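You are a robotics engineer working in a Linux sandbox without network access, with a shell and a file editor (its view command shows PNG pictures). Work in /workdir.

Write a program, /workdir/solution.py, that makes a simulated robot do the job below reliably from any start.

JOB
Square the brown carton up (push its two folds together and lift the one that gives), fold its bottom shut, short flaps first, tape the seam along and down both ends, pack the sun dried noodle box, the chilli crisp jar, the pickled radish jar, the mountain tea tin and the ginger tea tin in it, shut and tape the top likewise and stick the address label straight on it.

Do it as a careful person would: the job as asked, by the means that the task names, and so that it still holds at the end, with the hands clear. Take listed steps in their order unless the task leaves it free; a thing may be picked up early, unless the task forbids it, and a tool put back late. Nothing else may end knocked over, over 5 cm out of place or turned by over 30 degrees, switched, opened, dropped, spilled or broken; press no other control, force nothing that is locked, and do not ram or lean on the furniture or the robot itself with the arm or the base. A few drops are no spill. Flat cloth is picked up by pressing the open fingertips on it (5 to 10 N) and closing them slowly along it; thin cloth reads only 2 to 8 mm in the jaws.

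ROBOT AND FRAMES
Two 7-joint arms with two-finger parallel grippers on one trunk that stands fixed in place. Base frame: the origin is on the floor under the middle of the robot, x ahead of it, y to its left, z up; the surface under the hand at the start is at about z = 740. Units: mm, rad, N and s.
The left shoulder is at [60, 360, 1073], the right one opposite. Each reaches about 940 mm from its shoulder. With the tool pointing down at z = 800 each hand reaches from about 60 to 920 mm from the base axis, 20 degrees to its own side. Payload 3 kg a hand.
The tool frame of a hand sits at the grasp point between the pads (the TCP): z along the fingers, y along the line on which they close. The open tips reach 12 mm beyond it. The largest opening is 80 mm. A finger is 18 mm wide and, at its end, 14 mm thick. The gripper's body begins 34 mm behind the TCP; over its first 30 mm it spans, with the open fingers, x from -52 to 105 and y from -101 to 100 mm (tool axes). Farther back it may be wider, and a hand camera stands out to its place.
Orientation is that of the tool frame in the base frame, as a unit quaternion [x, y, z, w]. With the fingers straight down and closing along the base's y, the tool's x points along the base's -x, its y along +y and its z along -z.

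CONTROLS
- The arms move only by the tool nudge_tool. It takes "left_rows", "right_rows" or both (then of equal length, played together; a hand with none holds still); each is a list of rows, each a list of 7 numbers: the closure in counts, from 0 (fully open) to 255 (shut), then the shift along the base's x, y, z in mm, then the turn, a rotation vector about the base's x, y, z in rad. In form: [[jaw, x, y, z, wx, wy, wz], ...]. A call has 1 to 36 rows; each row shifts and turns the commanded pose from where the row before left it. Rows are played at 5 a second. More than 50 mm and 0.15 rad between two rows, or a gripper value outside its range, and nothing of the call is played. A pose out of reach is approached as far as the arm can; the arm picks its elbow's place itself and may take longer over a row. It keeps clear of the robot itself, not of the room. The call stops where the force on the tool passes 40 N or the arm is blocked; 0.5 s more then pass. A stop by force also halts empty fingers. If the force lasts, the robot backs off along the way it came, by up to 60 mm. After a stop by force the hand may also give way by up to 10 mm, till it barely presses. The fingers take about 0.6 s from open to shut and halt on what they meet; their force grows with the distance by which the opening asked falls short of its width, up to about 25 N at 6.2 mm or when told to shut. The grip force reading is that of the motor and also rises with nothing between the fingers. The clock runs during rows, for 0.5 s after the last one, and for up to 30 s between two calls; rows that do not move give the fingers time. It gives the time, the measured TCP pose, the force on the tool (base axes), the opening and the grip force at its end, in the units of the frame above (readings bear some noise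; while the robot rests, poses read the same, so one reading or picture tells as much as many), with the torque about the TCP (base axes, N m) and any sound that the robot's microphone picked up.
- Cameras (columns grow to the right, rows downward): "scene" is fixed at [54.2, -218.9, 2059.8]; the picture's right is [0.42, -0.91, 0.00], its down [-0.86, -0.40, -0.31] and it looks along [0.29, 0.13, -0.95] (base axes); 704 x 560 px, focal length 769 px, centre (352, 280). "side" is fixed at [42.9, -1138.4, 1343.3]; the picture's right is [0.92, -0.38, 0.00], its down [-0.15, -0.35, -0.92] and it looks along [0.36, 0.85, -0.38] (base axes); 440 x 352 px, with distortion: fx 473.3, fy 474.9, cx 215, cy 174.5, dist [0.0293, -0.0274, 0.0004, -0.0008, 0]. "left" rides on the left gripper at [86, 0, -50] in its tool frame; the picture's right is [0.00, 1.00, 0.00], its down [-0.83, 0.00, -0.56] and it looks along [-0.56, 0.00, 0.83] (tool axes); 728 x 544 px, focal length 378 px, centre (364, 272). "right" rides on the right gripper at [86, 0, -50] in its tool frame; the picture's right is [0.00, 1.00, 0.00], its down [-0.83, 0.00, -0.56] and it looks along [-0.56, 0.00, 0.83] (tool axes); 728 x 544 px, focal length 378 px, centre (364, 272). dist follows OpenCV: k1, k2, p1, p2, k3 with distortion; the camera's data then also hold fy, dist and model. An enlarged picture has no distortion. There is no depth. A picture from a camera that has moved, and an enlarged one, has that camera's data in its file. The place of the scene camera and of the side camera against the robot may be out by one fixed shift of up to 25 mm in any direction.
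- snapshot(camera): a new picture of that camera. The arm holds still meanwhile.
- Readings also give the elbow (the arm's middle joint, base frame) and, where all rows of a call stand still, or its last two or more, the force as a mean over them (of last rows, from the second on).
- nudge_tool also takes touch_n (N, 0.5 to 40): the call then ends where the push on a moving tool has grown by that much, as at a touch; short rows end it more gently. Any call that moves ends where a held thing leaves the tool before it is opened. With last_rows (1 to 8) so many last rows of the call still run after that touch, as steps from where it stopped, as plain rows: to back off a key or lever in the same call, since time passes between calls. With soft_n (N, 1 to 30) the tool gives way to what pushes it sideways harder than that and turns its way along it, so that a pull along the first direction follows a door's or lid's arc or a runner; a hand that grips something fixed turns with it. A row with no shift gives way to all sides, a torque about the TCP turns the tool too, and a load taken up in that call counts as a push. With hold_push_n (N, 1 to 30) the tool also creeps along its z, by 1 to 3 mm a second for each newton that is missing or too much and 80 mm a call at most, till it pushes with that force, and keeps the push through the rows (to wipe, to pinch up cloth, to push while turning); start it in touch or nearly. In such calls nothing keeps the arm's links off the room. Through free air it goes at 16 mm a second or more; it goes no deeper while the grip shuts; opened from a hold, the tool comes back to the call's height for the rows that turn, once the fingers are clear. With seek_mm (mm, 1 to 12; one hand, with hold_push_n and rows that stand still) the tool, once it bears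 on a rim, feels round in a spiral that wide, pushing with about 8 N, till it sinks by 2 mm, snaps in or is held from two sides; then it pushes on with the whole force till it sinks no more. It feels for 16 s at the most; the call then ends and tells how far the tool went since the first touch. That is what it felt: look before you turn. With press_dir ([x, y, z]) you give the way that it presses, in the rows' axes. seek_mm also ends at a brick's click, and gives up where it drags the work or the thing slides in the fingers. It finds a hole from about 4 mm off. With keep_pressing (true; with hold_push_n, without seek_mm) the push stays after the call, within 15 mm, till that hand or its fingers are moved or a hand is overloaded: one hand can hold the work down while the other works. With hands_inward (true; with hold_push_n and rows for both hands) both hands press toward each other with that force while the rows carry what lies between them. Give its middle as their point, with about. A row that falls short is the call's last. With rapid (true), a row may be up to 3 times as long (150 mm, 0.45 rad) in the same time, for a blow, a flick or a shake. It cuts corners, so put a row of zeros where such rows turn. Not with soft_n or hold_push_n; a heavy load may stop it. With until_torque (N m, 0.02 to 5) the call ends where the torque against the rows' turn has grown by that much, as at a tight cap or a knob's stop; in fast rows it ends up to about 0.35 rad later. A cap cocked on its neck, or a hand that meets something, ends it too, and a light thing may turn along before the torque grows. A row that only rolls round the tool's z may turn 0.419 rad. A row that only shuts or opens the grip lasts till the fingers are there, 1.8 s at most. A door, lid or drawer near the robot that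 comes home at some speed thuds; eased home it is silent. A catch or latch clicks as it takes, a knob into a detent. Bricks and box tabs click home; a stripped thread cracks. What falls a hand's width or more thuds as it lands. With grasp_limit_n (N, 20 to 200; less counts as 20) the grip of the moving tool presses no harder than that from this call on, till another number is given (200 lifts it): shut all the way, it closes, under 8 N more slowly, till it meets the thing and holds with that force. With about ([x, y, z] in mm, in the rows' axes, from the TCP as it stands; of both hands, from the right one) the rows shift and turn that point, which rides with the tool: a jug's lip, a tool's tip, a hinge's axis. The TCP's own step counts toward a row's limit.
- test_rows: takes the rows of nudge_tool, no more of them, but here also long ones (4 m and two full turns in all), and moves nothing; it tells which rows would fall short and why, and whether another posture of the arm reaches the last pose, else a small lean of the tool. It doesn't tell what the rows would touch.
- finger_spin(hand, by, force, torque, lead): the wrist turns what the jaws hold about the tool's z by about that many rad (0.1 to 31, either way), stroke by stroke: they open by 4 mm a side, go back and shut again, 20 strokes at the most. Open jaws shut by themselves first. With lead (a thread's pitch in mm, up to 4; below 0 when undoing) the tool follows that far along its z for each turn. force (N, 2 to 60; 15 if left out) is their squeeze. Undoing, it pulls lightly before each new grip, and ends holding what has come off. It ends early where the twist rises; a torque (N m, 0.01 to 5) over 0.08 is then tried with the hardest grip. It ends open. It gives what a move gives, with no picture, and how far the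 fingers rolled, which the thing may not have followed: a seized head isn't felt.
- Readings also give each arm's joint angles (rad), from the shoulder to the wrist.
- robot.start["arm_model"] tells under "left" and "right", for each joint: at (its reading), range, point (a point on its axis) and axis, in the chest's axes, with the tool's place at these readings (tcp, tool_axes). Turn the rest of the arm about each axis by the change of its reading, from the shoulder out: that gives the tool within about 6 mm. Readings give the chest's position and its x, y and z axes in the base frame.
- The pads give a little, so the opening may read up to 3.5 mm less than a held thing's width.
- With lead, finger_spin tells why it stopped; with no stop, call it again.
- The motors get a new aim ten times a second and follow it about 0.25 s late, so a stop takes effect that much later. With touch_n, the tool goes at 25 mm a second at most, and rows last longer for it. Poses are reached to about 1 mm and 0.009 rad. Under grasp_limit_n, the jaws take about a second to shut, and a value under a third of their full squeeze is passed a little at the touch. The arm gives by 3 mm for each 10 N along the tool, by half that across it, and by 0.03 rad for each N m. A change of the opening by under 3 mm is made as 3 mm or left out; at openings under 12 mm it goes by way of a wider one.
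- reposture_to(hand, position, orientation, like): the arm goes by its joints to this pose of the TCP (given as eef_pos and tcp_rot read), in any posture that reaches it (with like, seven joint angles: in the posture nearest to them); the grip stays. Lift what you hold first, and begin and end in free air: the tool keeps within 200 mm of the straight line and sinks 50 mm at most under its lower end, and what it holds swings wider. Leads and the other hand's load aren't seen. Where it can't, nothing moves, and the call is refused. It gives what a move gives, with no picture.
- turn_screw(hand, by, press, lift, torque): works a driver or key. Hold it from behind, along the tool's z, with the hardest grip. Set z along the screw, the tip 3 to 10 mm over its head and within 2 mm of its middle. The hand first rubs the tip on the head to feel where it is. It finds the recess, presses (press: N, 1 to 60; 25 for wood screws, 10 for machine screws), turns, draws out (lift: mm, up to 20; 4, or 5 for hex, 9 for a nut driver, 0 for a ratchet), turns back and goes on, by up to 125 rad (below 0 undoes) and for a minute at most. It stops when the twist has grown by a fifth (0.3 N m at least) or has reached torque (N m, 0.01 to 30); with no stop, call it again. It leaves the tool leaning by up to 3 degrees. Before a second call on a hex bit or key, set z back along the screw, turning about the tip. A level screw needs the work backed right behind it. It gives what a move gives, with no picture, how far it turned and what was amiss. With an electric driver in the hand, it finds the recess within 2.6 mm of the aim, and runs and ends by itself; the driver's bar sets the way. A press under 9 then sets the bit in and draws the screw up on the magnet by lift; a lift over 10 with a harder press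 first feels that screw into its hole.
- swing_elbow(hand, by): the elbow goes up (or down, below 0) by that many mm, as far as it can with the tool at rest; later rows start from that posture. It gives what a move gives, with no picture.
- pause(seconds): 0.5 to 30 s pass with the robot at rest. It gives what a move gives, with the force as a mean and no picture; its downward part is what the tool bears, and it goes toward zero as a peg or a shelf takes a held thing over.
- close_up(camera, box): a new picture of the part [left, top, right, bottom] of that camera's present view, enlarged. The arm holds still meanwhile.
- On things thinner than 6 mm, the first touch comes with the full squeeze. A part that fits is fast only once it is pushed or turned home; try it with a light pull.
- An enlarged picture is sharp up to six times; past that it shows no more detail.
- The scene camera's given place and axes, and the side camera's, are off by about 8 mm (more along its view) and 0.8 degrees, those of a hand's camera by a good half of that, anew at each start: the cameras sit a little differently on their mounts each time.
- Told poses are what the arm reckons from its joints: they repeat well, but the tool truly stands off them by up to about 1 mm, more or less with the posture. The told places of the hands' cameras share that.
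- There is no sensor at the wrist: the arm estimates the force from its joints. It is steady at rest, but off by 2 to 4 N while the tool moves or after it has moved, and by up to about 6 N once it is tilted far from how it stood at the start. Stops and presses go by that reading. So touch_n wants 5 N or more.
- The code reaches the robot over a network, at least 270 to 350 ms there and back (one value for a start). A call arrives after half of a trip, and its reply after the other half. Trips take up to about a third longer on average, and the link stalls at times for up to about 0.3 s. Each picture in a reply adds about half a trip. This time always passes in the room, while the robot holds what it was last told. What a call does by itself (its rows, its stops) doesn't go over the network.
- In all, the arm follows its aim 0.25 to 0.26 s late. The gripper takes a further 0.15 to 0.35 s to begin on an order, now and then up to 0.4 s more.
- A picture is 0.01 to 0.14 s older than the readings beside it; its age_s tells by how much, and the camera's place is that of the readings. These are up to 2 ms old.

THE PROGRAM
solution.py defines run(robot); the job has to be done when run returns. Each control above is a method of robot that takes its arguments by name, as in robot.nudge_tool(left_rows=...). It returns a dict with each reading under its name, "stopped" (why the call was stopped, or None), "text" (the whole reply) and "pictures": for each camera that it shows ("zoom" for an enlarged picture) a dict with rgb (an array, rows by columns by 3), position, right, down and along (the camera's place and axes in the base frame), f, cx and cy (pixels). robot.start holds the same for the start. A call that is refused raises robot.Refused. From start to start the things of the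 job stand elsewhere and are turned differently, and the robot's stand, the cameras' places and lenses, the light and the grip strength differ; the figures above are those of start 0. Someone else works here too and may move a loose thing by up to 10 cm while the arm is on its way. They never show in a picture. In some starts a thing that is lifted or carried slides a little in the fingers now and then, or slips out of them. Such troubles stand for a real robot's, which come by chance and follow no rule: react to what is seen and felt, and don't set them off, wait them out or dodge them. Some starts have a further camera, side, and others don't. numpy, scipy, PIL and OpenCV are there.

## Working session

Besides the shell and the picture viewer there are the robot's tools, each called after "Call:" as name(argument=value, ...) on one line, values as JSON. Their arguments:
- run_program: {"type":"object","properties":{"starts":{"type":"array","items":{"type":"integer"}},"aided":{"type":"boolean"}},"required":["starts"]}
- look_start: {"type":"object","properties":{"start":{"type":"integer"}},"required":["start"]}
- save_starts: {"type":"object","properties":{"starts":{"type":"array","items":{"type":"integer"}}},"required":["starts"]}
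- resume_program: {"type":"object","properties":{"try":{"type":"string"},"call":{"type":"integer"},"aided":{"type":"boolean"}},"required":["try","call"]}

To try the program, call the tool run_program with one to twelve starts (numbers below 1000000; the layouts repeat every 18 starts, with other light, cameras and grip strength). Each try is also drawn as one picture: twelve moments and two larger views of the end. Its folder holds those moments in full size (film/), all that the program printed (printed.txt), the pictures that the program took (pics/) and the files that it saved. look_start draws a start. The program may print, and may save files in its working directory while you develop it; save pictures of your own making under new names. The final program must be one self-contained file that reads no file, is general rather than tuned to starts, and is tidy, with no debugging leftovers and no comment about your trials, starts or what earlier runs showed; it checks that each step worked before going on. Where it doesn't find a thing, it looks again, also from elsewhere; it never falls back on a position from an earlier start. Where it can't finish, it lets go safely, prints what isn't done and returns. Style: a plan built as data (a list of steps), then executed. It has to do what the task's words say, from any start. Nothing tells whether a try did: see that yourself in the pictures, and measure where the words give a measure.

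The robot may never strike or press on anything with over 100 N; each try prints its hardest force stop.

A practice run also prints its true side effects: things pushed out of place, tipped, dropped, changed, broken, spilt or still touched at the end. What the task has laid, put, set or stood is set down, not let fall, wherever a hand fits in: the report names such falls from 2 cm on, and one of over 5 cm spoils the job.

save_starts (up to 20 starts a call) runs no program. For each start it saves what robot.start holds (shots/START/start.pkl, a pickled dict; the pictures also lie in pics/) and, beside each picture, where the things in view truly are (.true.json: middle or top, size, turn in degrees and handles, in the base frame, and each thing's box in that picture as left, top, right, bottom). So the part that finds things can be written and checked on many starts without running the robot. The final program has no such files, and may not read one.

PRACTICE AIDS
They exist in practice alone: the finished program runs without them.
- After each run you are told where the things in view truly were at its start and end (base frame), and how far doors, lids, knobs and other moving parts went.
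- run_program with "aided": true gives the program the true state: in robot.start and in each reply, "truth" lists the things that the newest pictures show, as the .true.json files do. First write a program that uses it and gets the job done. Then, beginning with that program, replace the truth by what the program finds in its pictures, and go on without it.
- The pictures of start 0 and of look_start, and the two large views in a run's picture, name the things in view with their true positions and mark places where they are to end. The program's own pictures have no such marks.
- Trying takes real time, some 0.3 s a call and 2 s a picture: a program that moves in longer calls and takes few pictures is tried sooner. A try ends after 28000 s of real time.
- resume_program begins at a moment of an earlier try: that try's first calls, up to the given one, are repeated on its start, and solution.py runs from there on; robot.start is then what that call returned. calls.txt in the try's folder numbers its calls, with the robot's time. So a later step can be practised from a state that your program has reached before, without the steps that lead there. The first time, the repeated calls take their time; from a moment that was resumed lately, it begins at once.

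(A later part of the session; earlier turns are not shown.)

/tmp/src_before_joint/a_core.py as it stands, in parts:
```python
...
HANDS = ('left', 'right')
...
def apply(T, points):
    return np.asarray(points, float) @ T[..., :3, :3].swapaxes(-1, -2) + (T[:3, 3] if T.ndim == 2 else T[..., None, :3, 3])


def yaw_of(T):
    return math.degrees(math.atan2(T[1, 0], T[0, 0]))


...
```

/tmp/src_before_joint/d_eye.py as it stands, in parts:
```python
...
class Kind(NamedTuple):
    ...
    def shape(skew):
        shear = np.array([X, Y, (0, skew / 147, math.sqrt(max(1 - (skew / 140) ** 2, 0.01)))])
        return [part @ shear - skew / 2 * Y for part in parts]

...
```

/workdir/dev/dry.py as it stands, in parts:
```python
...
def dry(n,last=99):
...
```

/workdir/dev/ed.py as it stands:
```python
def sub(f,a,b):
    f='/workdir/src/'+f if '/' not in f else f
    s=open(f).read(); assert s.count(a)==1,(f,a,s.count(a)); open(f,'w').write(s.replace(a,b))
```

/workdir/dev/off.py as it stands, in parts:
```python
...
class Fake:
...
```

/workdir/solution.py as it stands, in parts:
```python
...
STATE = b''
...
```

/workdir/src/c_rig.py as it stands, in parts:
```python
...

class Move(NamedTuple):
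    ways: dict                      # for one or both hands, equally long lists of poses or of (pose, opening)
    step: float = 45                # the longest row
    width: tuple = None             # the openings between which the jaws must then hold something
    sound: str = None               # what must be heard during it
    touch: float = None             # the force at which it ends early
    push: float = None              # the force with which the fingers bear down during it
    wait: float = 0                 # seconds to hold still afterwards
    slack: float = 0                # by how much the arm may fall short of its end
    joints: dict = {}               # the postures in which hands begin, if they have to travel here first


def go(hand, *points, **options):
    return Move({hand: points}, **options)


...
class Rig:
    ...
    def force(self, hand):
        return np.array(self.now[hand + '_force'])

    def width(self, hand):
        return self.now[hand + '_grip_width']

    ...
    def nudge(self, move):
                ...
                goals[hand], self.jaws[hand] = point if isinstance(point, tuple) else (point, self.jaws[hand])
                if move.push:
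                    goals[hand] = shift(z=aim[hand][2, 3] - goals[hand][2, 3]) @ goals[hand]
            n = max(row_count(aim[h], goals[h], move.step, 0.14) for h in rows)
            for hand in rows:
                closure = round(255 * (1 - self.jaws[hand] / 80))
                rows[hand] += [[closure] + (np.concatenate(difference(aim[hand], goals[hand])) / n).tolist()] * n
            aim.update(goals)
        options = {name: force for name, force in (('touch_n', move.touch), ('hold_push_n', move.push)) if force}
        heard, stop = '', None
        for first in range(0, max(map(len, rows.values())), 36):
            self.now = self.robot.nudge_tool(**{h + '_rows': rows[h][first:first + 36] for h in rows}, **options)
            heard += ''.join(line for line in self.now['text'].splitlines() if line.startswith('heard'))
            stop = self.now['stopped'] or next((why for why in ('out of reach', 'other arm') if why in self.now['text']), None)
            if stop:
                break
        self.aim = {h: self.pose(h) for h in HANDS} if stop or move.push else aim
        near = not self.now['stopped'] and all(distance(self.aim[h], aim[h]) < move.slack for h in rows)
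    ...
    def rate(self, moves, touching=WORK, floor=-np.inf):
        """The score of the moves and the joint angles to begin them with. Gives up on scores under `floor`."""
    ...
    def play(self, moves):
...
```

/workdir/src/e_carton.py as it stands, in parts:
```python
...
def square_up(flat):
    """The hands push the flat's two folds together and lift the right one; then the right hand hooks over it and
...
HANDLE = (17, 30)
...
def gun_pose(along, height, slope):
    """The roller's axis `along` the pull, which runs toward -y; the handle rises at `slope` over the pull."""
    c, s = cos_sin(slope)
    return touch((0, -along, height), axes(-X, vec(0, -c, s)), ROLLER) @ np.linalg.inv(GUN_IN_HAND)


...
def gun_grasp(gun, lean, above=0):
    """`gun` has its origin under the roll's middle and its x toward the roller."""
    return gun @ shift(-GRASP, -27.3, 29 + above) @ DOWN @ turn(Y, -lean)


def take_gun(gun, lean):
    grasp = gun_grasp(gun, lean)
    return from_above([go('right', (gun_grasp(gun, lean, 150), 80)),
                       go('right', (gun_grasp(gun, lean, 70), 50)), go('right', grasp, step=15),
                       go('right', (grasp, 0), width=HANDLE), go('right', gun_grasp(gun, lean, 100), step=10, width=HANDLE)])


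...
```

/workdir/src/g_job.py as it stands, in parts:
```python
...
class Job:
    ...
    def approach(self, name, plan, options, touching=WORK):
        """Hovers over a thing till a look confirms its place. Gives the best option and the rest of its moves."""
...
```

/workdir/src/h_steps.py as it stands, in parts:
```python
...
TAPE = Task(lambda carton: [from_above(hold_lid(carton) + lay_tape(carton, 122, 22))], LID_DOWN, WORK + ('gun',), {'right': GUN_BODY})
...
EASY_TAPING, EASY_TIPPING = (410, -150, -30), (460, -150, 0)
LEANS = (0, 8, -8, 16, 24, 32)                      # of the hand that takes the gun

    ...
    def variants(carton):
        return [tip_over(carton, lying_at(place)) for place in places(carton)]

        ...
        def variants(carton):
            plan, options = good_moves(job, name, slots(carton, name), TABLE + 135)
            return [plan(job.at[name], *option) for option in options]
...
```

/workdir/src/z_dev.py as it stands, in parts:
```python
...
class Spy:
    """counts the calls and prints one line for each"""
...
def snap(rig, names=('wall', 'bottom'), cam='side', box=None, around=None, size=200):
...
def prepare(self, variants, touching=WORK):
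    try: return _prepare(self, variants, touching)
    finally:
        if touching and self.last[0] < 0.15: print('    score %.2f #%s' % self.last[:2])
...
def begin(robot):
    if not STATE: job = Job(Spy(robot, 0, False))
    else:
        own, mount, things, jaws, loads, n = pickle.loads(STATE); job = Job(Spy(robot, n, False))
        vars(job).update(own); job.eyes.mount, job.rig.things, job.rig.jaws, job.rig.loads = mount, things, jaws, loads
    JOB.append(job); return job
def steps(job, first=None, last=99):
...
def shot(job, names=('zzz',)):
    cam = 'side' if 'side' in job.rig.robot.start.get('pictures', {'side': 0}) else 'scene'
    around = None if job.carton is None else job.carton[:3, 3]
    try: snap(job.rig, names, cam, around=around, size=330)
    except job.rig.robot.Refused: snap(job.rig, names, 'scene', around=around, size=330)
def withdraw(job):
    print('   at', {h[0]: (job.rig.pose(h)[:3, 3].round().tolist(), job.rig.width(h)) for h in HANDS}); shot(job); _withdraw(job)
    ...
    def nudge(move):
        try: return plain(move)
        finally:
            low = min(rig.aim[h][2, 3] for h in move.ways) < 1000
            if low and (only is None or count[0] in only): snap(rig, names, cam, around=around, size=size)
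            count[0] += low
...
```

```bash
cd /workdir && cat dev/mont.py | head -20; python3 - <<'EOF'
import cv2, numpy as np
fs=['443','495','565','624']
ims=[cv2.resize(cv2.imread(f'/workdir/runs/098_start47/pics/{f}_zoom.png'),(640,512)) for f in fs]
cv2.imwrite('/workdir/pics/m.png',np.vstack([np.hstack(ims[:2]),np.hstack(ims[2:])]))
EOF
```

```text
import sys, cv2, numpy as np
def mont(files, out, cols=2, scale=1.0):
    ims=[cv2.imread(f) for f in files]
    H=max(i.shape[0] for i in ims); W=max(i.shape[1] for i in ims)
    t=[]
    for f,i in zip(files,ims):
        c=np.zeros((H,W,3),np.uint8); c[:i.shape[0],:i.shape[1]]=i
        c=cv2.resize(c,None,fx=scale,fy=scale,interpolation=cv2.INTER_AREA)
        cv2.putText(c,f.split('/')[-1][:-4],(4,14),0,0.5,(0,255,255),1)
        t.append(c)
    while len(t)%cols: t.append(np.zeros_like(t[0]))
    cv2.imwrite(out,np.vstack([np.hstack(t[i:i+cols]) for i in range(0,len(t),cols)]))
if __name__=='__main__':
    mont(sys.argv[4:],sys.argv[1],int(sys.argv[2]),float(sys.argv[3]))
```

View /workdir/pics/m.png

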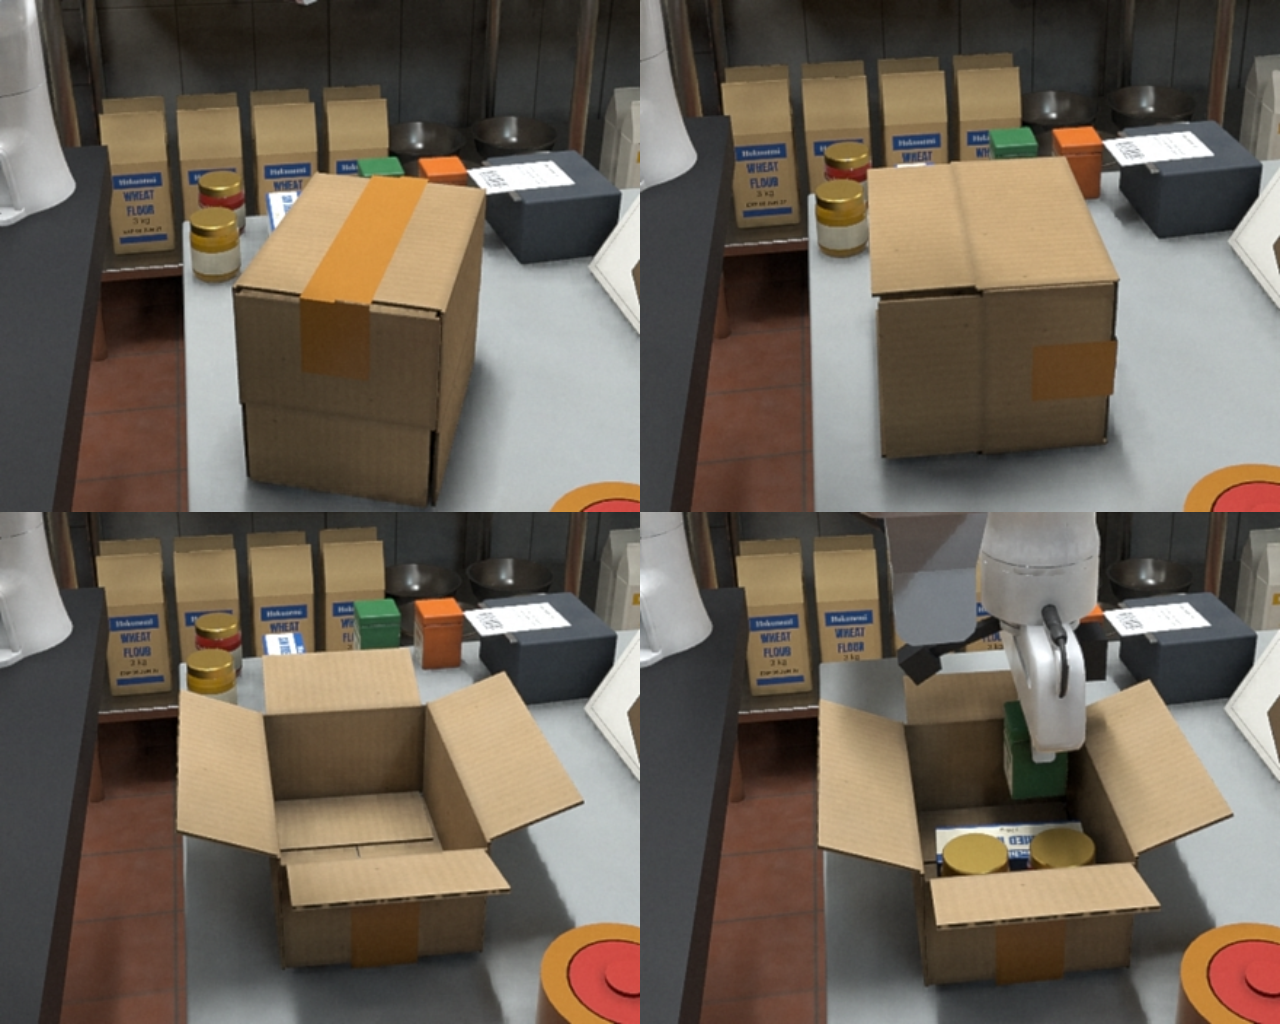

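```bash
cd /workdir && ls runs/098_start{36,45,42}/pics/*zoom.png | sed 's/runs.098_//' | tr '\n' ' '; python3 - <<'EOF'
import cv2, numpy as np, glob
g=lambda s:sorted(glob.glob(f'/workdir/runs/098_start{s}/pics/*zoom.png'))
fs=g(36)[:2]+g(45)[:2]+g(42)[:2]
ims=[cv2.resize(cv2.imread(f),(520,416)) for f in fs]
cv2.imwrite('/workdir/pics/m.png',np.vstack([np.hstack(ims[:3]),np.hstack(ims[3:])]))
EOF
cat > dev/st.py <<'EOF'
import sys; A=sys.argv[:]; sys.argv=['x']; __name__='x'
exec(open('/workdir/dev/dry.py').read())
def load(run,start,k):
    global rig
    job=Job(Fake(start%18)); own,mount,things,jaws,loads,n=pickle.load(open(f'/workdir/runs/{run}_start{start}/state{k:02d}.pkl','rb'))
    vars(job).update(own); job.eyes.mount,job.rig.things,job.rig.jaws,job.rig.loads=mount,things,jaws,loads; rig=job.rig
    return job
EOF
python3 - <<'EOF'
exec(open('/workdir/dev/st.py').read())
for s in (39,49):
    job=load('098',s,6); f=job.at['flat']; print(s,f[:2,3],yaw_of(f),job.bench[:2,3],yaw_of(job.bench), job.rig.rate(square_up(f))[0], job.rig.rate(square_up(job.bench))[0]); why(square_up(f))
EOF
```

```text
start36/pics/413_zoom.png start36/pics/459_zoom.png start36/pics/462_zoom.png start45/pics/387_zoom.png start45/pics/432_zoom.png start45/pics/478_zoom.png 39 [ 464.7 -130.4] 2.4542171875577936 [ 464.7 -129.5] 0.10486831776957468 -0.12929981238448657 0.12513881019874623
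left [0.3, 0.26, 0.23, 0.21, 0.2] err 0 at 3/68 [456.8  54.6 962. ] limit j4 0.58 at 43 j4min 2.19 j6 0.27 {'label': (100, 31), 'chilli jar': (91, -3), 'mountain tin': (85, 13), 'ginger tin': (102, 11)}
right [0.24, 0.24, -0.04] err 0 at 5/68 [ 472.6 -315.3  833.9] limit j7 0.31 at 0 j4min 2.45 j6 0.15 {'gun': (134, 24)}
arms [1.53, 1.53, 1.53, 1.51, 1.46, 1.34, 1.25, 1.19, 1.0, 1.0, 1.02, 1.05, 1.08, 1.11, 1.14, 1.18, 1.22, 1.25, 1.28, 1.29, 1.28, 1.27, 1.48, 1.5, 1.52, 1.43, 1.38, 1.37, 1.36, 1.04, 1.11, 1.19, 1.26, 1.22, 1.15, 1.04, 0.98, 0.91, 0.83, 0.76, 0.87, 0.95, 1.03, 1.01, 0.96, 0.88, 0.79, 0.7, 0.68, 0.66, 0.64, 0.62, 0.59, 0.57, 0.55, 0.53, 0.51, 0.77, 0.99, 1.2, 1.27, 1.46, 1.59, 1.57, 1.44, 1.36, 1.51, 1.68]
49 [ 443.3 -129.4] 2.3577136789469035 [ 445.2 -128.4] 0.012725311233312874 -0.18209267025766707 0.16249999999999715
left [0.22, 0.22, 0.19, 0.17, 0.15, 0.09] err 0 at 4/68 [435.7  55.6 898. ] limit j4 0.52 at 43 j4min 2.24 j6 0.20 {'label': (93, 25), 'radish jar': (124, 25), 'mountain tin': (87, -5), 'ginger tin': (83, 37)}
right [0.2, 0.2, -0.07] err 0 at 25/68 [ 450.2 -296.6  833. ] limit j4 0.26 at 24 j4min 2.51 j6 0.08 {'gun': (129, 10)}
arms [1.42, 1.42, 1.42, 1.42, 1.43, 1.45, 1.47, 1.48, 1.3, 1.3, 1.3, 1.32, 1.34, 1.34, 1.34, 1.33, 1.33, 1.32, 1.31, 1.29, 1.28, 1.27, 1.48, 1.5, 1.58, 1.48, 1.42, 1.39, 1.38, 1.07, 1.14, 1.22, 1.26, 1.22, 1.15, 1.04, 0.98, 0.91, 0.83, 0.76, 0.87, 0.95, 1.04, 1.02, 0.97, 0.9, 0.83, 0.76, 0.74, 0.73, 0.71, 0.69, 0.68, 0.66, 0.65, 0.64, 0.62, 0.81, 1.0, 1.19, 1.25, 1.41, 1.57, 1.5, 1.36, 1.28, 1.41, 1.58]ls: cannot access 'runs/098_start42/pics/*zoom.png': No such file or directory
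Traceback (most recent call last):
  File "<stdin>", line 5, in <module>
ValueError: all the input array dimensions except for the concatenation axis must match exactly, but along dimension 1, the array at index 0 has size 1560 and the array at index 1 has size 520
```

View /workdir/pics/m.png

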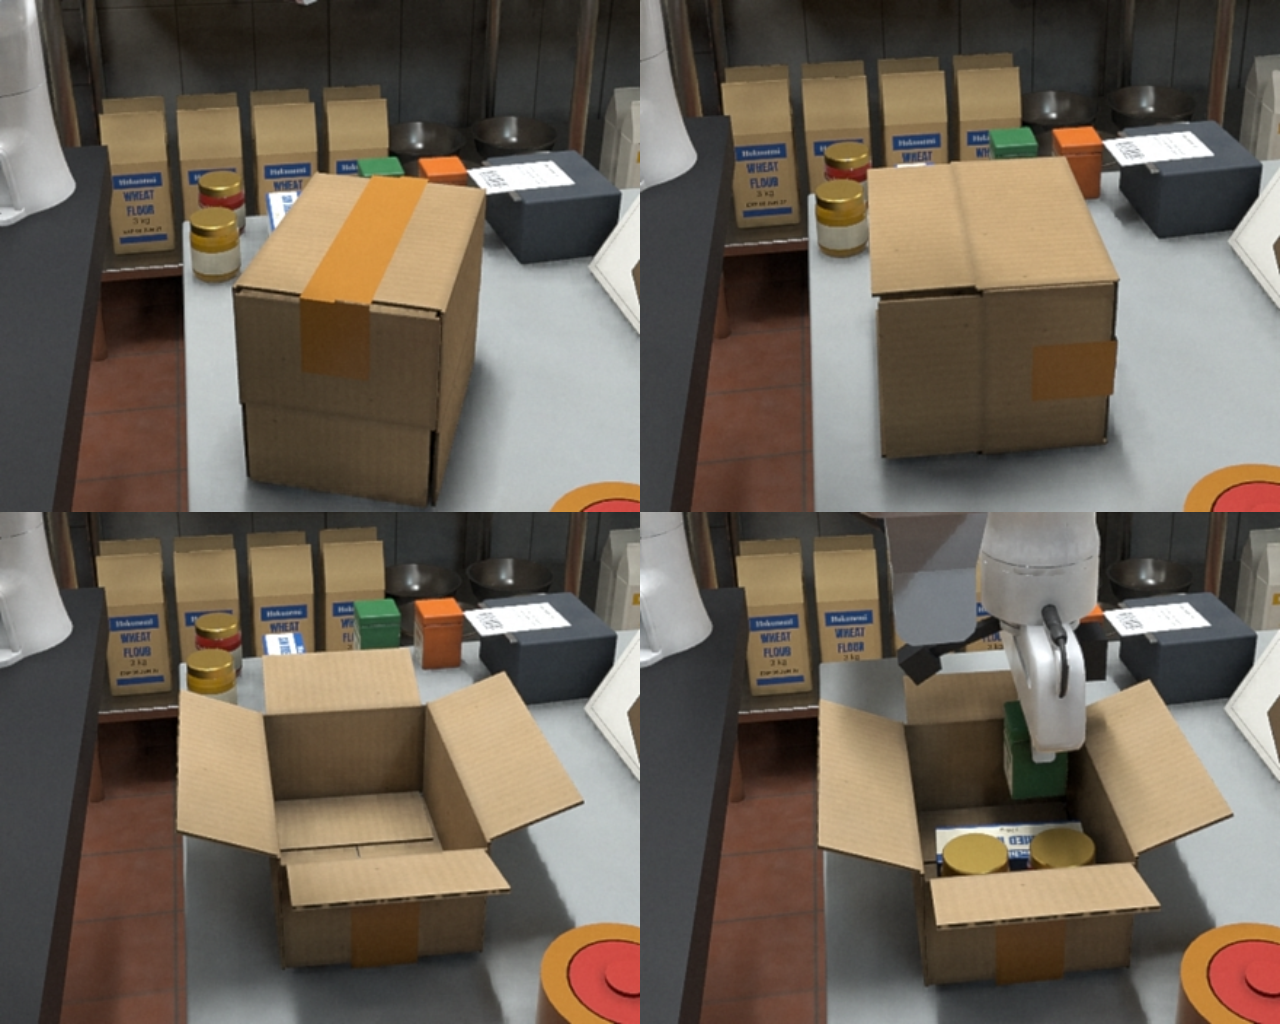

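```bash
cd /workdir && ls runs/098_start42/pics/ | grep -v "json\|left\|right" | tr '\n' ' '; python3 - <<'EOF'
import cv2, numpy as np, glob
g=lambda s,c='zoom':sorted(glob.glob(f'/workdir/runs/098_start{s}/pics/*{c}.png'))
fs=g(36)[:2]+g(45)[:2]
ims=[cv2.resize(cv2.imread(f),(520,416)) for f in fs]
s=g(42,'side') if len(g(42,'side'))>1 else g(42,'scene')
for f in s[1:3]:
    im=cv2.imread(f); h,w=im.shape[:2]; ims.append(cv2.resize(im[h//5:h*3//4, w//5:w*3//4],(520,416)))
cv2.imwrite('/workdir/pics/m.png',np.vstack([np.hstack(ims[:3]),np.hstack(ims[3:])]))
EOF
```

```text
000_scene.png 000_side.png 122_side.png 217_side.png 270_side.png 320_side.png 
```

View /workdir/pics/m.png

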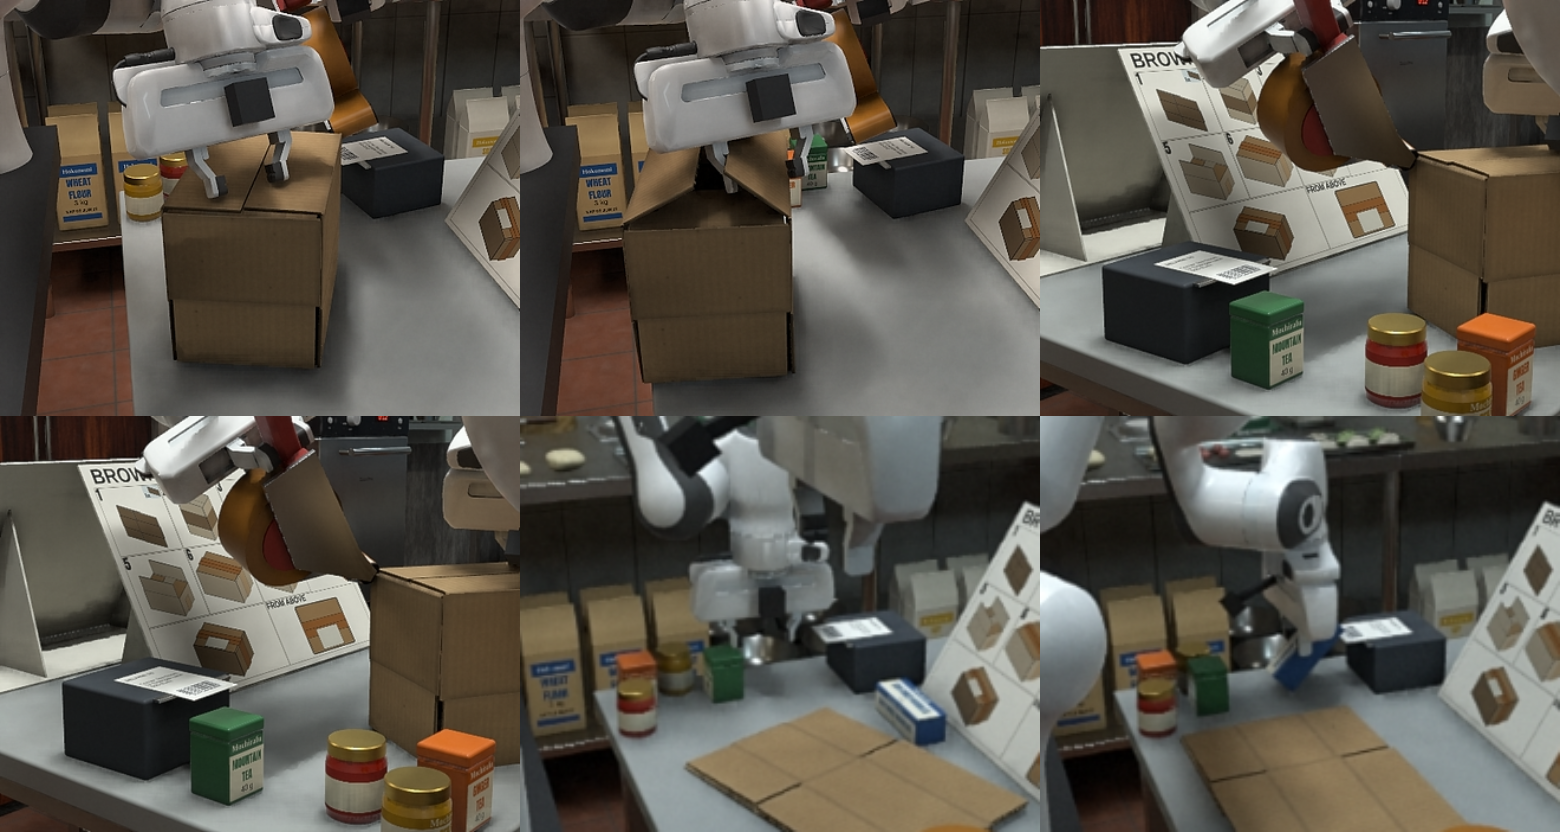

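```bash
cd /workdir && grep -E "^(392|393|394|395) " runs/098_start47/calls.txt; grep -E "^(337|338|339) " runs/098_start45/calls.txt; cat > dev/mk.py <<'EOF'
"""mk.py SPECS LAST [TAIL]: builds solution.py from src/ with the development tail; SPECS = - or RUN:START:STEP,..."""
import sys, glob, pickle, json, numpy as np
specs, last = sys.argv[1], int(sys.argv[2])
st = pickle.load(open('/workdir/shots/0/start.pkl', 'rb'))
states = {}
for spec in specs.split(',') if specs != '-' else []:
    run, start, first = spec.split(':'); folder = f'/workdir/runs/{run}_start{start}'
    state = open(f'{folder}/state{int(first):02d}.pkl', 'rb').read(); n = pickle.loads(state)[-1]
    t = [float(l.split()[1]) for l in open(f'{folder}/calls.txt') if l.split()[0] == str(n)][0]
    cams = {}
    for c in ('side', 'scene'):
        for f in sorted(glob.glob(f'/workdir/runs/*_start{start}/pics/000_{c}.json'))[:1]:
            p = json.load(open(f)); import cv2
            cams[c] = {**{k: p[k] for k in ('position', 'right', 'down', 'along', 'f', 'cx', 'cy')}, 'shape': cv2.imread(f[:-4] + 'png').shape[:2]}
    states[t] = state, int(first), cams; print(folder.split('/')[-1], 'call', n, 't', t, list(cams))
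s = ''.join(open(f).read() for f in sorted(glob.glob('/workdir/src/*.py')))
s += 'ARM0 = %r\nSTATES = %r\n' % ({'arm_model': st['arm_model']}, states)
s += open(sys.argv[3]).read() if len(sys.argv) > 3 else 'def run(robot):\n    steps(begin(robot), last=%d)\n' % last
open('/workdir/solution.py', 'w').write(s)
EOF
cat runs/098_start45/pics/000_side.json | tr -d ' \n' | cut -c1-400; python3 - <<'EOF'
exec(open('/workdir/dev/ed.py').read())
sub('z_dev.py', '''    if not STATE: job = Job(Spy(robot, 0, False))
    else:
        own, mount, things, jaws, loads, n = pickle.loads(STATE); job = Job(Spy(robot, n, False))
''', '''    global CAMS, FIRST
    if not STATES:
        job, FIRST = Job(Spy(robot, 0, False)), 0
        CAMS = {c: {**p, 'position': np.array(p['position']), 'shape': p['rgb'].shape[:2]} for c, p in robot.start['pictures'].items() if c in ('side', 'scene')}
    else:
        spy = Spy(robot, 0, False); blob, FIRST, CAMS = STATES[min(STATES, key=lambda t: abs(t - spy.start['t']))]
        own, mount, things, jaws, loads, n = pickle.loads(blob); spy.n += n; job = Job(spy)
''')
sub('z_dev.py', '''    cam = 'side' if 'side' in job.rig.robot.start.get('pictures', {'side': 0}) else 'scene'
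    around = None if job.carton is None else job.carton[:3, 3]
    try: snap(job.rig, names, cam, around=around, size=330)
    except job.rig.robot.Refused: snap(job.rig, names, 'scene', around=around, size=330)
''', '''    snap(job.rig, names, 'side' if 'side' in CAMS else 'scene', around=(480, -30, 790) if job.carton is None else job.carton[:3, 3], size=330)
''')
EOF
grep -n "ape gun" -A0 shots/9/pics/000_scene.true.json | head -2; python3 -c "
import json;T=json.load(open('/workdir/shots/9/pics/000_scene.true.json'))['things'];print([t for t in T if 'gun' in t['name']])"
```

```text
392 821.2 s nudge_tool
393 821.5 s snapshot
394 823.0 s close_up
395 830.1 s reposture_to
337 696.9 s nudge_tool
338 697.2 s close_up
339 699.3 s nudge_tool
{"position":[10.5,701.7,1051.6],"right":[-0.7772,-0.6292,0.0],"down":[-0.1088,0.1344,-0.9849],"along":[0.6197,-0.7655,-0.1729],"f":473.3,"cx":215.0,"cy":174.5,"fy":474.9,"dist":[0.0293,-0.0274,0.0004,-0.0008,0],"model":"radial","age_s":0.111}
[]
```

```bash
cd /workdir && cat > /tmp/t.py <<'EOF'
def run(robot):
    job = begin(robot); rig = job.rig; spy = rig.robot
    (lean,), moves = job.approach('gun', take_gun, [(lean,) for lean in LEANS], ('table',))
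    rig.play(moves); rig.loads = TAPE.loads
    print('grip', rig.width('right'), rig.now['right_gripper_force'])
    moves = rig.prepare(TAPE.variants(job.carton), TAPE.touching)[1]
    k = [i for i, m in enumerate(moves) if m.sound][0]
    rig.play(moves[:k]); C = job.carton; I = np.linalg.inv(C)
    def look(tag, pic=True):
        rig.now = spy.pause(seconds=0.6); out = ''
        if pic:
            T = snap(rig, ('zzz',), 'side' if 'side' in CAMS else 'scene', around=apply(C, (0, 110, 40)), size=130)
            for n in ('brown carton right wall', 'brown carton left wall', 'brown carton', 'red tape gun'):
                if n in T: out += ' %s %s' % (n[-10:], apply(I, T[n]['centre']))
            if 'red tape gun' in T: out += str({k: v for k, v in T['red tape gun'].items() if k in ('yaw', 'tilt')})
        print(tag, 'R', I[:3, :3] @ rig.force('right') - F0[0], 'L', I[:3, :3] @ rig.force('left') - F0[1], 'w%.1f' % rig.width('right'), out)
    F0 = 0, 0; look('zero'); F0 = [I[:3, :3] @ rig.force(h) for h in HANDS[::-1]]
    for a in (-120, -116, -112, -108, -104, -100):
        rig.nudge(go('right', C @ gun_pose(a, 6, 122), step=2)); look(a, a in (-108, -100))
    for h in (15, 24, 33, 42):
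        rig.nudge(go('right', C @ gun_pose(-100, h, 122), step=3)); look(h, h in (24, 42))
    rig.nudge(go('right', C @ gun_pose(-121, 44, 122), C @ gun_pose(-121, 68, 105), step=8)); look('off')
EOF
python3 dev/mk.py 098:45:10,098:36:10 0 /tmp/t.py
```

```text
098_start45 call 309 t 638.0 ['side', 'scene']
098_start36 call 337 t 733.7 ['side', 'scene']
```

Call:
resume_program(try="098_start45", call=309, aided=true)

```text
start 45: the program ran to its end; ended at 723 s after 56 calls; force stops 0; side effects: gp carton back bottom is still touched; gp carton front bottom is still touched; gp gun is still touched; picture: runs/099_start45/film.png
truly, at the start (base frame, mm): brown carton middle [490.0, -132.0, 742.0], turned -86.0 degrees; sun dried noodle box middle [683.0, -73.0, 760.0], turned -94.0 degrees; brown carton inside top [448.0, -135.0, 813.0], turned -86.0 degrees; chilli crisp jar middle [424.0, 100.0, 772.0], turned 54.0 degrees; pickled radish jar middle [342.0, 143.0, 772.0], turned -86.0 degrees; mountain tea tin middle [522.0, 133.0, 774.0], turned 115.0 degrees; ginger tea tin middle [531.0, 22.0, 774.0], turned -75.0 degrees; address label middle [625.0, 107.0, 815.0], turned -87.0 degrees; label feeder middle [658.0, 109.0, 777.0], turned -87.0 degrees; brown carton back top flap middle [582.0, -267.0, 751.0], turned to 0.0 degrees (shut 90.0, open 0.0); brown carton back wall middle [499.0, -272.0, 751.0], turned to 178.0 degrees (shut 90.0, open 0.0); brown carton front top flap middle [574.0, -127.0, 742.0], turned to 0.0 degrees (shut 90.0, open 0.0); brown carton left top flap middle [568.0, -97.0, 748.0], turned to 0.0 degrees (shut 90.0, open 0.0); brown carton back bottom flap middle [415.0, -277.0, 751.0], turned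 to 0.0 degrees (shut 90.0, open 0.0); brown carton left wall middle [488.0, -102.0, 748.0], turned to 2.0 degrees (shut 90.0, open 0.0); brown carton right bottom flap middle [421.0, -307.0, 744.0], turned to -0.0 degrees (shut 90.0, open 0.0)
truly, at the end (base frame, mm): brown carton middle [365.0, -112.0, 859.0], turned -121.0 degrees; sun dried noodle box middle [424.0, -507.0, 760.0], turned -180.0 degrees; brown carton inside top [426.0, -149.0, 901.0], turned -121.0 degrees; chilli crisp jar middle [424.0, 100.0, 772.0], turned 54.0 degrees; pickled radish jar middle [342.0, 143.0, 772.0], turned -86.0 degrees; mountain tea tin middle [534.0, 136.0, 774.0], turned 90.0 degrees; ginger tea tin middle [353.0, 65.0, 774.0], turned -90.0 degrees; address label middle [625.0, 107.0, 815.0], turned -87.0 degrees; brown carton right bottom flap middle [392.0, -203.0, 903.0], turned to 89.6 degrees (shut 90.0, open 0.0); brown carton front bottom flap middle [395.0, -131.0, 908.0], turned to 88.6 degrees (shut 90.0, open 0.0); red tape gun middle [541.0, 33.0, 1051.0], turned -56.0 degrees; brown carton back bottom flap middle [460.0, -163.0, 908.0], turned to 88.4 degrees (shut 90.0, open 0.0); brown carton back wall middle [490.0, -182.0, 859.0], turned to 87.9 degrees (shut 90.0, open 0.0); brown carton left bottom flap middle [463.0, -91.0, 903.0], turned to 89.6 degrees (shut 90.0, open 0.0); brown carton right top flap middle [375.0, -234.0, 779.0], turned to -0.0 degrees (shut 90.0, open 0.0); brown carton left wall middle [480.0, -60.0, 859.0], turned to 92.1 degrees (shut 90.0, open 0.0)
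truly, parts that move: brown carton back top flap turns from 90 (shut) to 0 (open) degrees: 0 at the start, 0 to 7 on the way, 0.8 at the end; brown carton back wall turns from 90 (shut) to 0 (open) degrees: 178 at the start, 45.1 to 178 on the way, 87.9 at the end; brown carton front top flap turns from 90 (shut) to 0 (open) degrees: 0 at the start, -0.2 to 1.2 on the way, 0.5 at the end; brown carton left top flap turns from 90 (shut) to 0 (open) degrees: 0 at the start, 0 to 0 on the way, 0 at the end; brown carton back bottom flap turns from 90 (shut) to 0 (open) degrees: 0 at the start, -1.8 to 88.8 on the way, 88.4 at the end; brown carton left wall turns from 90 (shut) to 0 (open) degrees: 2 at the start, 2 to 134.9 on the way, 92.1 at the end; brown carton right bottom flap turns from 90 (shut) to 0 (open) degrees: -0 at the start, -0 to 110.9 on the way, 89.6 at the end; brown carton left bottom flap turns from 90 (shut) to 0 (open) degrees: 0 at the start, 0 to 111.5 on the way, 89.6 at the end
grip 22.1 29.8
    score 0.14 #0
338 SNAP 
zero R [-1.3 -5.6 -6.2] L [-1.   0.9  7. ] w22.1   left wall [ 5.6 98.2  0. ] own carton [-68.1  -6.4   0. ] d tape gun [ 18.  243.3  99. ]{'yaw': -76.0, 'tilt': 68}
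-120 R [-0.7 -0.6 -0.7] L [ 0.4 -0.5  0. ] w22.1 
-116 R [ 0.2  0.3 -1.6] L [ 0.3 -0.5 -0.1] w22.1 
-112 R [ 0.5  0.6 -2.1] L [ 0.3 -0.4 -0.1] w22.1 
347 SNAP 
-108 R [ 0.5  1.2 -2. ] L [ 0.4 -0.6 -0.2] w22.1   left wall [ 5.6 98.2  0. ] own carton [-68.1  -6.4   0. ] d tape gun [ 18.7 227.6  99. ]{'yaw': -76.0, 'tilt': 68}
-104 R [ 0.3  4.3 -1.5] L [ 1.  -1.5 -0.2] w22.1 
352 SNAP 
-100 R [-1.1  5.  -0.9] L [ 0.7 -3.  -0.5] w22.1   left wall [ 8.4 95.2  0. ] own carton [-66.7  -6.8   0. ] d tape gun [ 18.1 220.5  99. ]{'yaw': -74.0, 'tilt': 68}
15 R [-0.3  5.2 -2.6] L [ 1.1 -3.3 -0.5] w22.1 
357 SNAP 
24 R [-1.4  3.7 -2.2] L [ 1.3 -3.5 -0.1] w22.1   left wall [ 9.2 95.7  0. ] own carton [-66.7  -6.8   0. ] d tape gun [ 18.1 220.5 117. ]{'yaw': -75.0, 'tilt': 68}
33 R [-0.9  4.1 -1.5] L [ 1.  -3.2 -0.3] w22.1 
362 SNAP 
42 R [-2.   3.8  1.2] L [ 0.8 -3.2 -0.5] w22.1   left wall [ 9.7 94.8  0. ] own carton [-66.7  -6.8   0. ] d tape gun [ 18.5 219.6 135. ]{'yaw': -75.0, 'tilt': 68}
365 SNAP 
off R [ 0.1  1.2 -0.8] L [ 0.9 -1.8 -0.5] w22.1   left wall [ 9.2 95.7  0. ] own carton [-66.3  -5.4   0. ] d tape gun [ 17.7 206.6 192. ]{'yaw': -56.0, 'tilt': 64}
```

```bash
cd /workdir && python3 - <<'EOF'
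exec(open('/workdir/dev/ed.py').read())
sub('c_rig.py', '''    wait: float = 0 ''', '''    squeeze: float = None           # the hardest grip from here on
    wait: float = 0 ''')
sub('c_rig.py', '''        options = {name: force for name, force in (('touch_n', move.touch), ('hold_push_n', move.push)) if force}
''', '''        forces = {'touch_n': move.touch, 'hold_push_n': move.push, 'grasp_limit_n': move.squeeze}
        options = {name: force for name, force in forces.items() if force}
''')
sub('c_rig.py', '''class Move(NamedTuple):''', '''GENTLE, FIRM = 20, 200                # limits of the grip


class Move(NamedTuple):''')
sub('e_carton.py', '''                       go('right', (grasp, 0), width=HANDLE), go('right', gun_grasp(gun, lean, 100), step=10, width=HANDLE)])
''', '''                       go('right', (grasp, 0), squeeze=GENTLE, width=HANDLE),
                       go('right', gun_grasp(gun, lean, 100), step=10, wait=1.5),
                       go('right', gun_grasp(gun, lean, 100), squeeze=FIRM, width=HANDLE)])
''')
sub('h_steps.py', "LEANS = (0, 8, -8, 16, 24, 32)                      #", "LEANS = (0, 8, -8, 16)                              #")
EOF
python3 - <<'EOF'
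s=open('/tmp/t.py').read()
s=s.replace("""    rig.play(moves); rig.loads = TAPE.loads
    print('grip', rig.width('right'), rig.now['right_gripper_force'])
""","""    for m in moves:
        rig.nudge(m)
        if m.squeeze or m.wait:
            job.snap('right'); print('grip', rig.width('right'), rig.now['right_gripper_force'], spy.T.get('red tape gun', {}).get('tilt'))
    rig.loads = TAPE.loads
""").replace("for a in (-120, -116, -112, -108, -104, -100):","job.snap('right')\n    for a in (-120, -116, -113, -110, -107, -104, -101):").replace("(-108, -100)","(-101,)").replace("gun_pose(-100, h","gun_pose(-101, h")
open('/tmp/t.py','w').write(s)
EOF
python3 dev/mk.py 098:45:10,098:36:10 0 /tmp/t.py
```

```text
098_start45 call 309 t 638.0 ['side', 'scene']
098_start36 call 337 t 733.7 ['side', 'scene']
```

Call:
resume_program(try="098_start45", call=309, aided=true)

```text
start 45: the program ran to its end; ended at 735 s after 63 calls; force stops 0; side effects: gp carton back bottom is still touched; gp carton front bottom is still touched; gp gun is still touched; picture: runs/100_start45/film.png
truly, at the start (base frame, mm): brown carton middle [490.0, -132.0, 742.0], turned -86.0 degrees; sun dried noodle box middle [683.0, -73.0, 760.0], turned -94.0 degrees; brown carton inside top [448.0, -135.0, 813.0], turned -86.0 degrees; chilli crisp jar middle [424.0, 100.0, 772.0], turned 54.0 degrees; pickled radish jar middle [342.0, 143.0, 772.0], turned -86.0 degrees; mountain tea tin middle [522.0, 133.0, 774.0], turned 115.0 degrees; ginger tea tin middle [531.0, 22.0, 774.0], turned -75.0 degrees; address label middle [625.0, 107.0, 815.0], turned -87.0 degrees; label feeder middle [658.0, 109.0, 777.0], turned -87.0 degrees; brown carton back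 top flap middle [582.0, -267.0, 751.0], turned to 0.0 degrees (shut 90.0, open 0.0); brown carton back wall middle [499.0, -272.0, 751.0], turned to 178.0 degrees (shut 90.0, open 0.0); brown carton front top flap middle [574.0, -127.0, 742.0], turned to 0.0 degrees (shut 90.0, open 0.0); brown carton left top flap middle [568.0, -97.0, 748.0], turned to 0.0 degrees (shut 90.0, open 0.0); brown carton back bottom flap middle [415.0, -277.0, 751.0], turned to 0.0 degrees (shut 90.0, open 0.0); brown carton left wall middle [488.0, -102.0, 748.0], turned to 2.0 degrees (shut 90.0, open 0.0); brown carton right bottom flap middle [421.0, -307.0, 744.0], turned to -0.0 degrees (shut 90.0, open 0.0)
truly, at the end (base frame, mm): brown carton middle [362.0, -110.0, 859.0], turned -120.0 degrees; sun dried noodle box middle [424.0, -507.0, 760.0], turned -180.0 degrees; brown carton inside top [424.0, -146.0, 901.0], turned -120.0 degrees; chilli crisp jar middle [424.0, 100.0, 772.0], turned 54.0 degrees; pickled radish jar middle [342.0, 143.0, 772.0], turned -86.0 degrees; mountain tea tin middle [534.0, 136.0, 774.0], turned 90.0 degrees; ginger tea tin middle [353.0, 65.0, 774.0], turned -90.0 degrees; address label middle [625.0, 107.0, 815.0], turned -87.0 degrees; brown carton right bottom flap middle [391.0, -199.0, 903.0], turned to 89.7 degrees (shut 90.0, open 0.0); red tape gun middle [525.0, 41.0, 1043.0], turned -117.0 degrees; brown carton front bottom flap middle [393.0, -128.0, 907.0], turned to 90.0 degrees (shut 90.0, open 0.0); brown carton back bottom flap middle [459.0, -159.0, 907.0], turned to 89.7 degrees (shut 90.0, open 0.0); brown carton left bottom flap middle [461.0, -87.0, 903.0], turned to 89.7 degrees (shut 90.0, open 0.0); brown carton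 right top flap middle [375.0, -231.0, 779.0], turned to -0.0 degrees (shut 90.0, open 0.0); brown carton front top flap middle [363.0, -110.0, 775.0], turned to 0.7 degrees (shut 90.0, open 0.0); brown carton left wall middle [477.0, -55.0, 859.0], turned to 92.5 degrees (shut 90.0, open 0.0)
truly, parts that move: brown carton back top flap turns from 90 (shut) to 0 (open) degrees: 0 at the start, 0 to 0.7 on the way, 0.7 at the end; brown carton back wall turns from 90 (shut) to 0 (open) degrees: 178 at the start, 87.5 to 178 on the way, 87.5 at the end; brown carton front top flap turns from 90 (shut) to 0 (open) degrees: 0 at the start, 0 to 1 on the way, 0.7 at the end; brown carton left top flap turns from 90 (shut) to 0 (open) degrees: 0 at the start, 0 to 0 on the way, 0 at the end; brown carton back bottom flap turns from 90 (shut) to 0 (open) degrees: 0 at the start, 0 to 89.7 on the way, 89.7 at the end; brown carton left wall turns from 90 (shut) to 0 (open) degrees: 2 at the start, 2 to 92.5 on the way, 92.5 at the end; brown carton right bottom flap turns from 90 (shut) to 0 (open) degrees: -0 at the start, -0 to 89.7 on the way, 89.7 at the end; brown carton front bottom flap turns from 90 (shut) to 0 (open) degrees: 40.4 at the start, 40.4 to 90 on the way, 90 at the end
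grip 22.1 17.9 0
grip 22.1 18.2 27
grip 22.1 30.1 27
    score 0.14 #0
343 SNAP 
zero R [-0.6 -4.8 -7.7] L [-1.3  1.3  8.7] w22.1   left wall [ 3.7 99.5  0. ] own carton [-69.5  -3.8   0. ] d tape gun [ -2.  240.2  94. ]{'yaw': -118.0, 'tilt': 90}
-120 R [-0.2 -0.2  0.7] L [-0.2 -0.   0.1] w22.1 
-116 R [-1.2  0.   1.3] L [-0.1 -0.   0.2] w22.1 
-113 R [-1.9  3.6  1.1] L [ 0.4 -0.3  0. ] w22.1 
-110 R [-1.   5.2  0. ] L [ 0.5 -1.5 -0.4] w22.1 
-107 R [-1.6  6.2  0.7] L [ 0.4 -2.1 -0.6] w22.2 
-104 R [-1.3  7.2  1.3] L [ 0.6 -2.7 -0.3] w22.3 
359 SNAP 
-101 R [-2.1  6.9  1.2] L [ 0.4 -3.  -0.5] w22.6  right wall [  -0.5 -106.1    0. ] own carton [-69.9  -5.1   0. ] d tape gun [ -1.3 222.4  94. ]{'yaw': -118.0, 'tilt': 90}
360 r [ 534   60 1007] F[-1  1 -7] w23 heard: rip
15 R [-0.7  5.8  0.6] L [ 0.2 -2.9 -0.6] w22.8 
364 SNAP 
24 R [ 0.   5.4 -0.4] L [ 0.4 -2.8 -0.4] w22.8  right wall [  -0.5 -106.1    0. ] own carton [-69.9  -5.1   0. ] d tape gun [ -2.1 221.9 111. ]{'yaw': -118.0, 'tilt': 90}
365 r [ 535   60 1025] F[-2  1 -7] w23 heard: rip
33 R [-2.   5.1  0.9] L [ 0.3 -2.8 -0.5] w22.8 
369 SNAP 
42 R [-0.6  4.5  0.2] L [ 0.3 -2.9 -0.4] w22.8  right wall [  -0.5 -106.1    0. ] own carton [-69.9  -5.1   0. ] d tape gun [ -1.3 222.4 130. ]{'yaw': -118.0, 'tilt': 90}
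372 SNAP 
off R [-0.3  0.7  2.3] L [ 0.6 -1.1  0.2] w22.1  right wall [  -0.1 -104.8    0. ] own carton [-69.9  -5.1   0. ] d tape gun [ -0.2 205.8 184. ]{'yaw': -117.0, 'tilt': 90}
```

```bash
cd /workdir && ls runs/100_start45/pics/*right.png | tail -4; python3 dev/mont.py pics/m.png 2 0.7 $(ls runs/100_start45/pics/*right.png | tail -4)
```

```text
runs/100_start45/pics/367_right.png
runs/100_start45/pics/370_right.png
runs/100_start45/pics/372_right.png
runs/100_start45/pics/394_right.png
```

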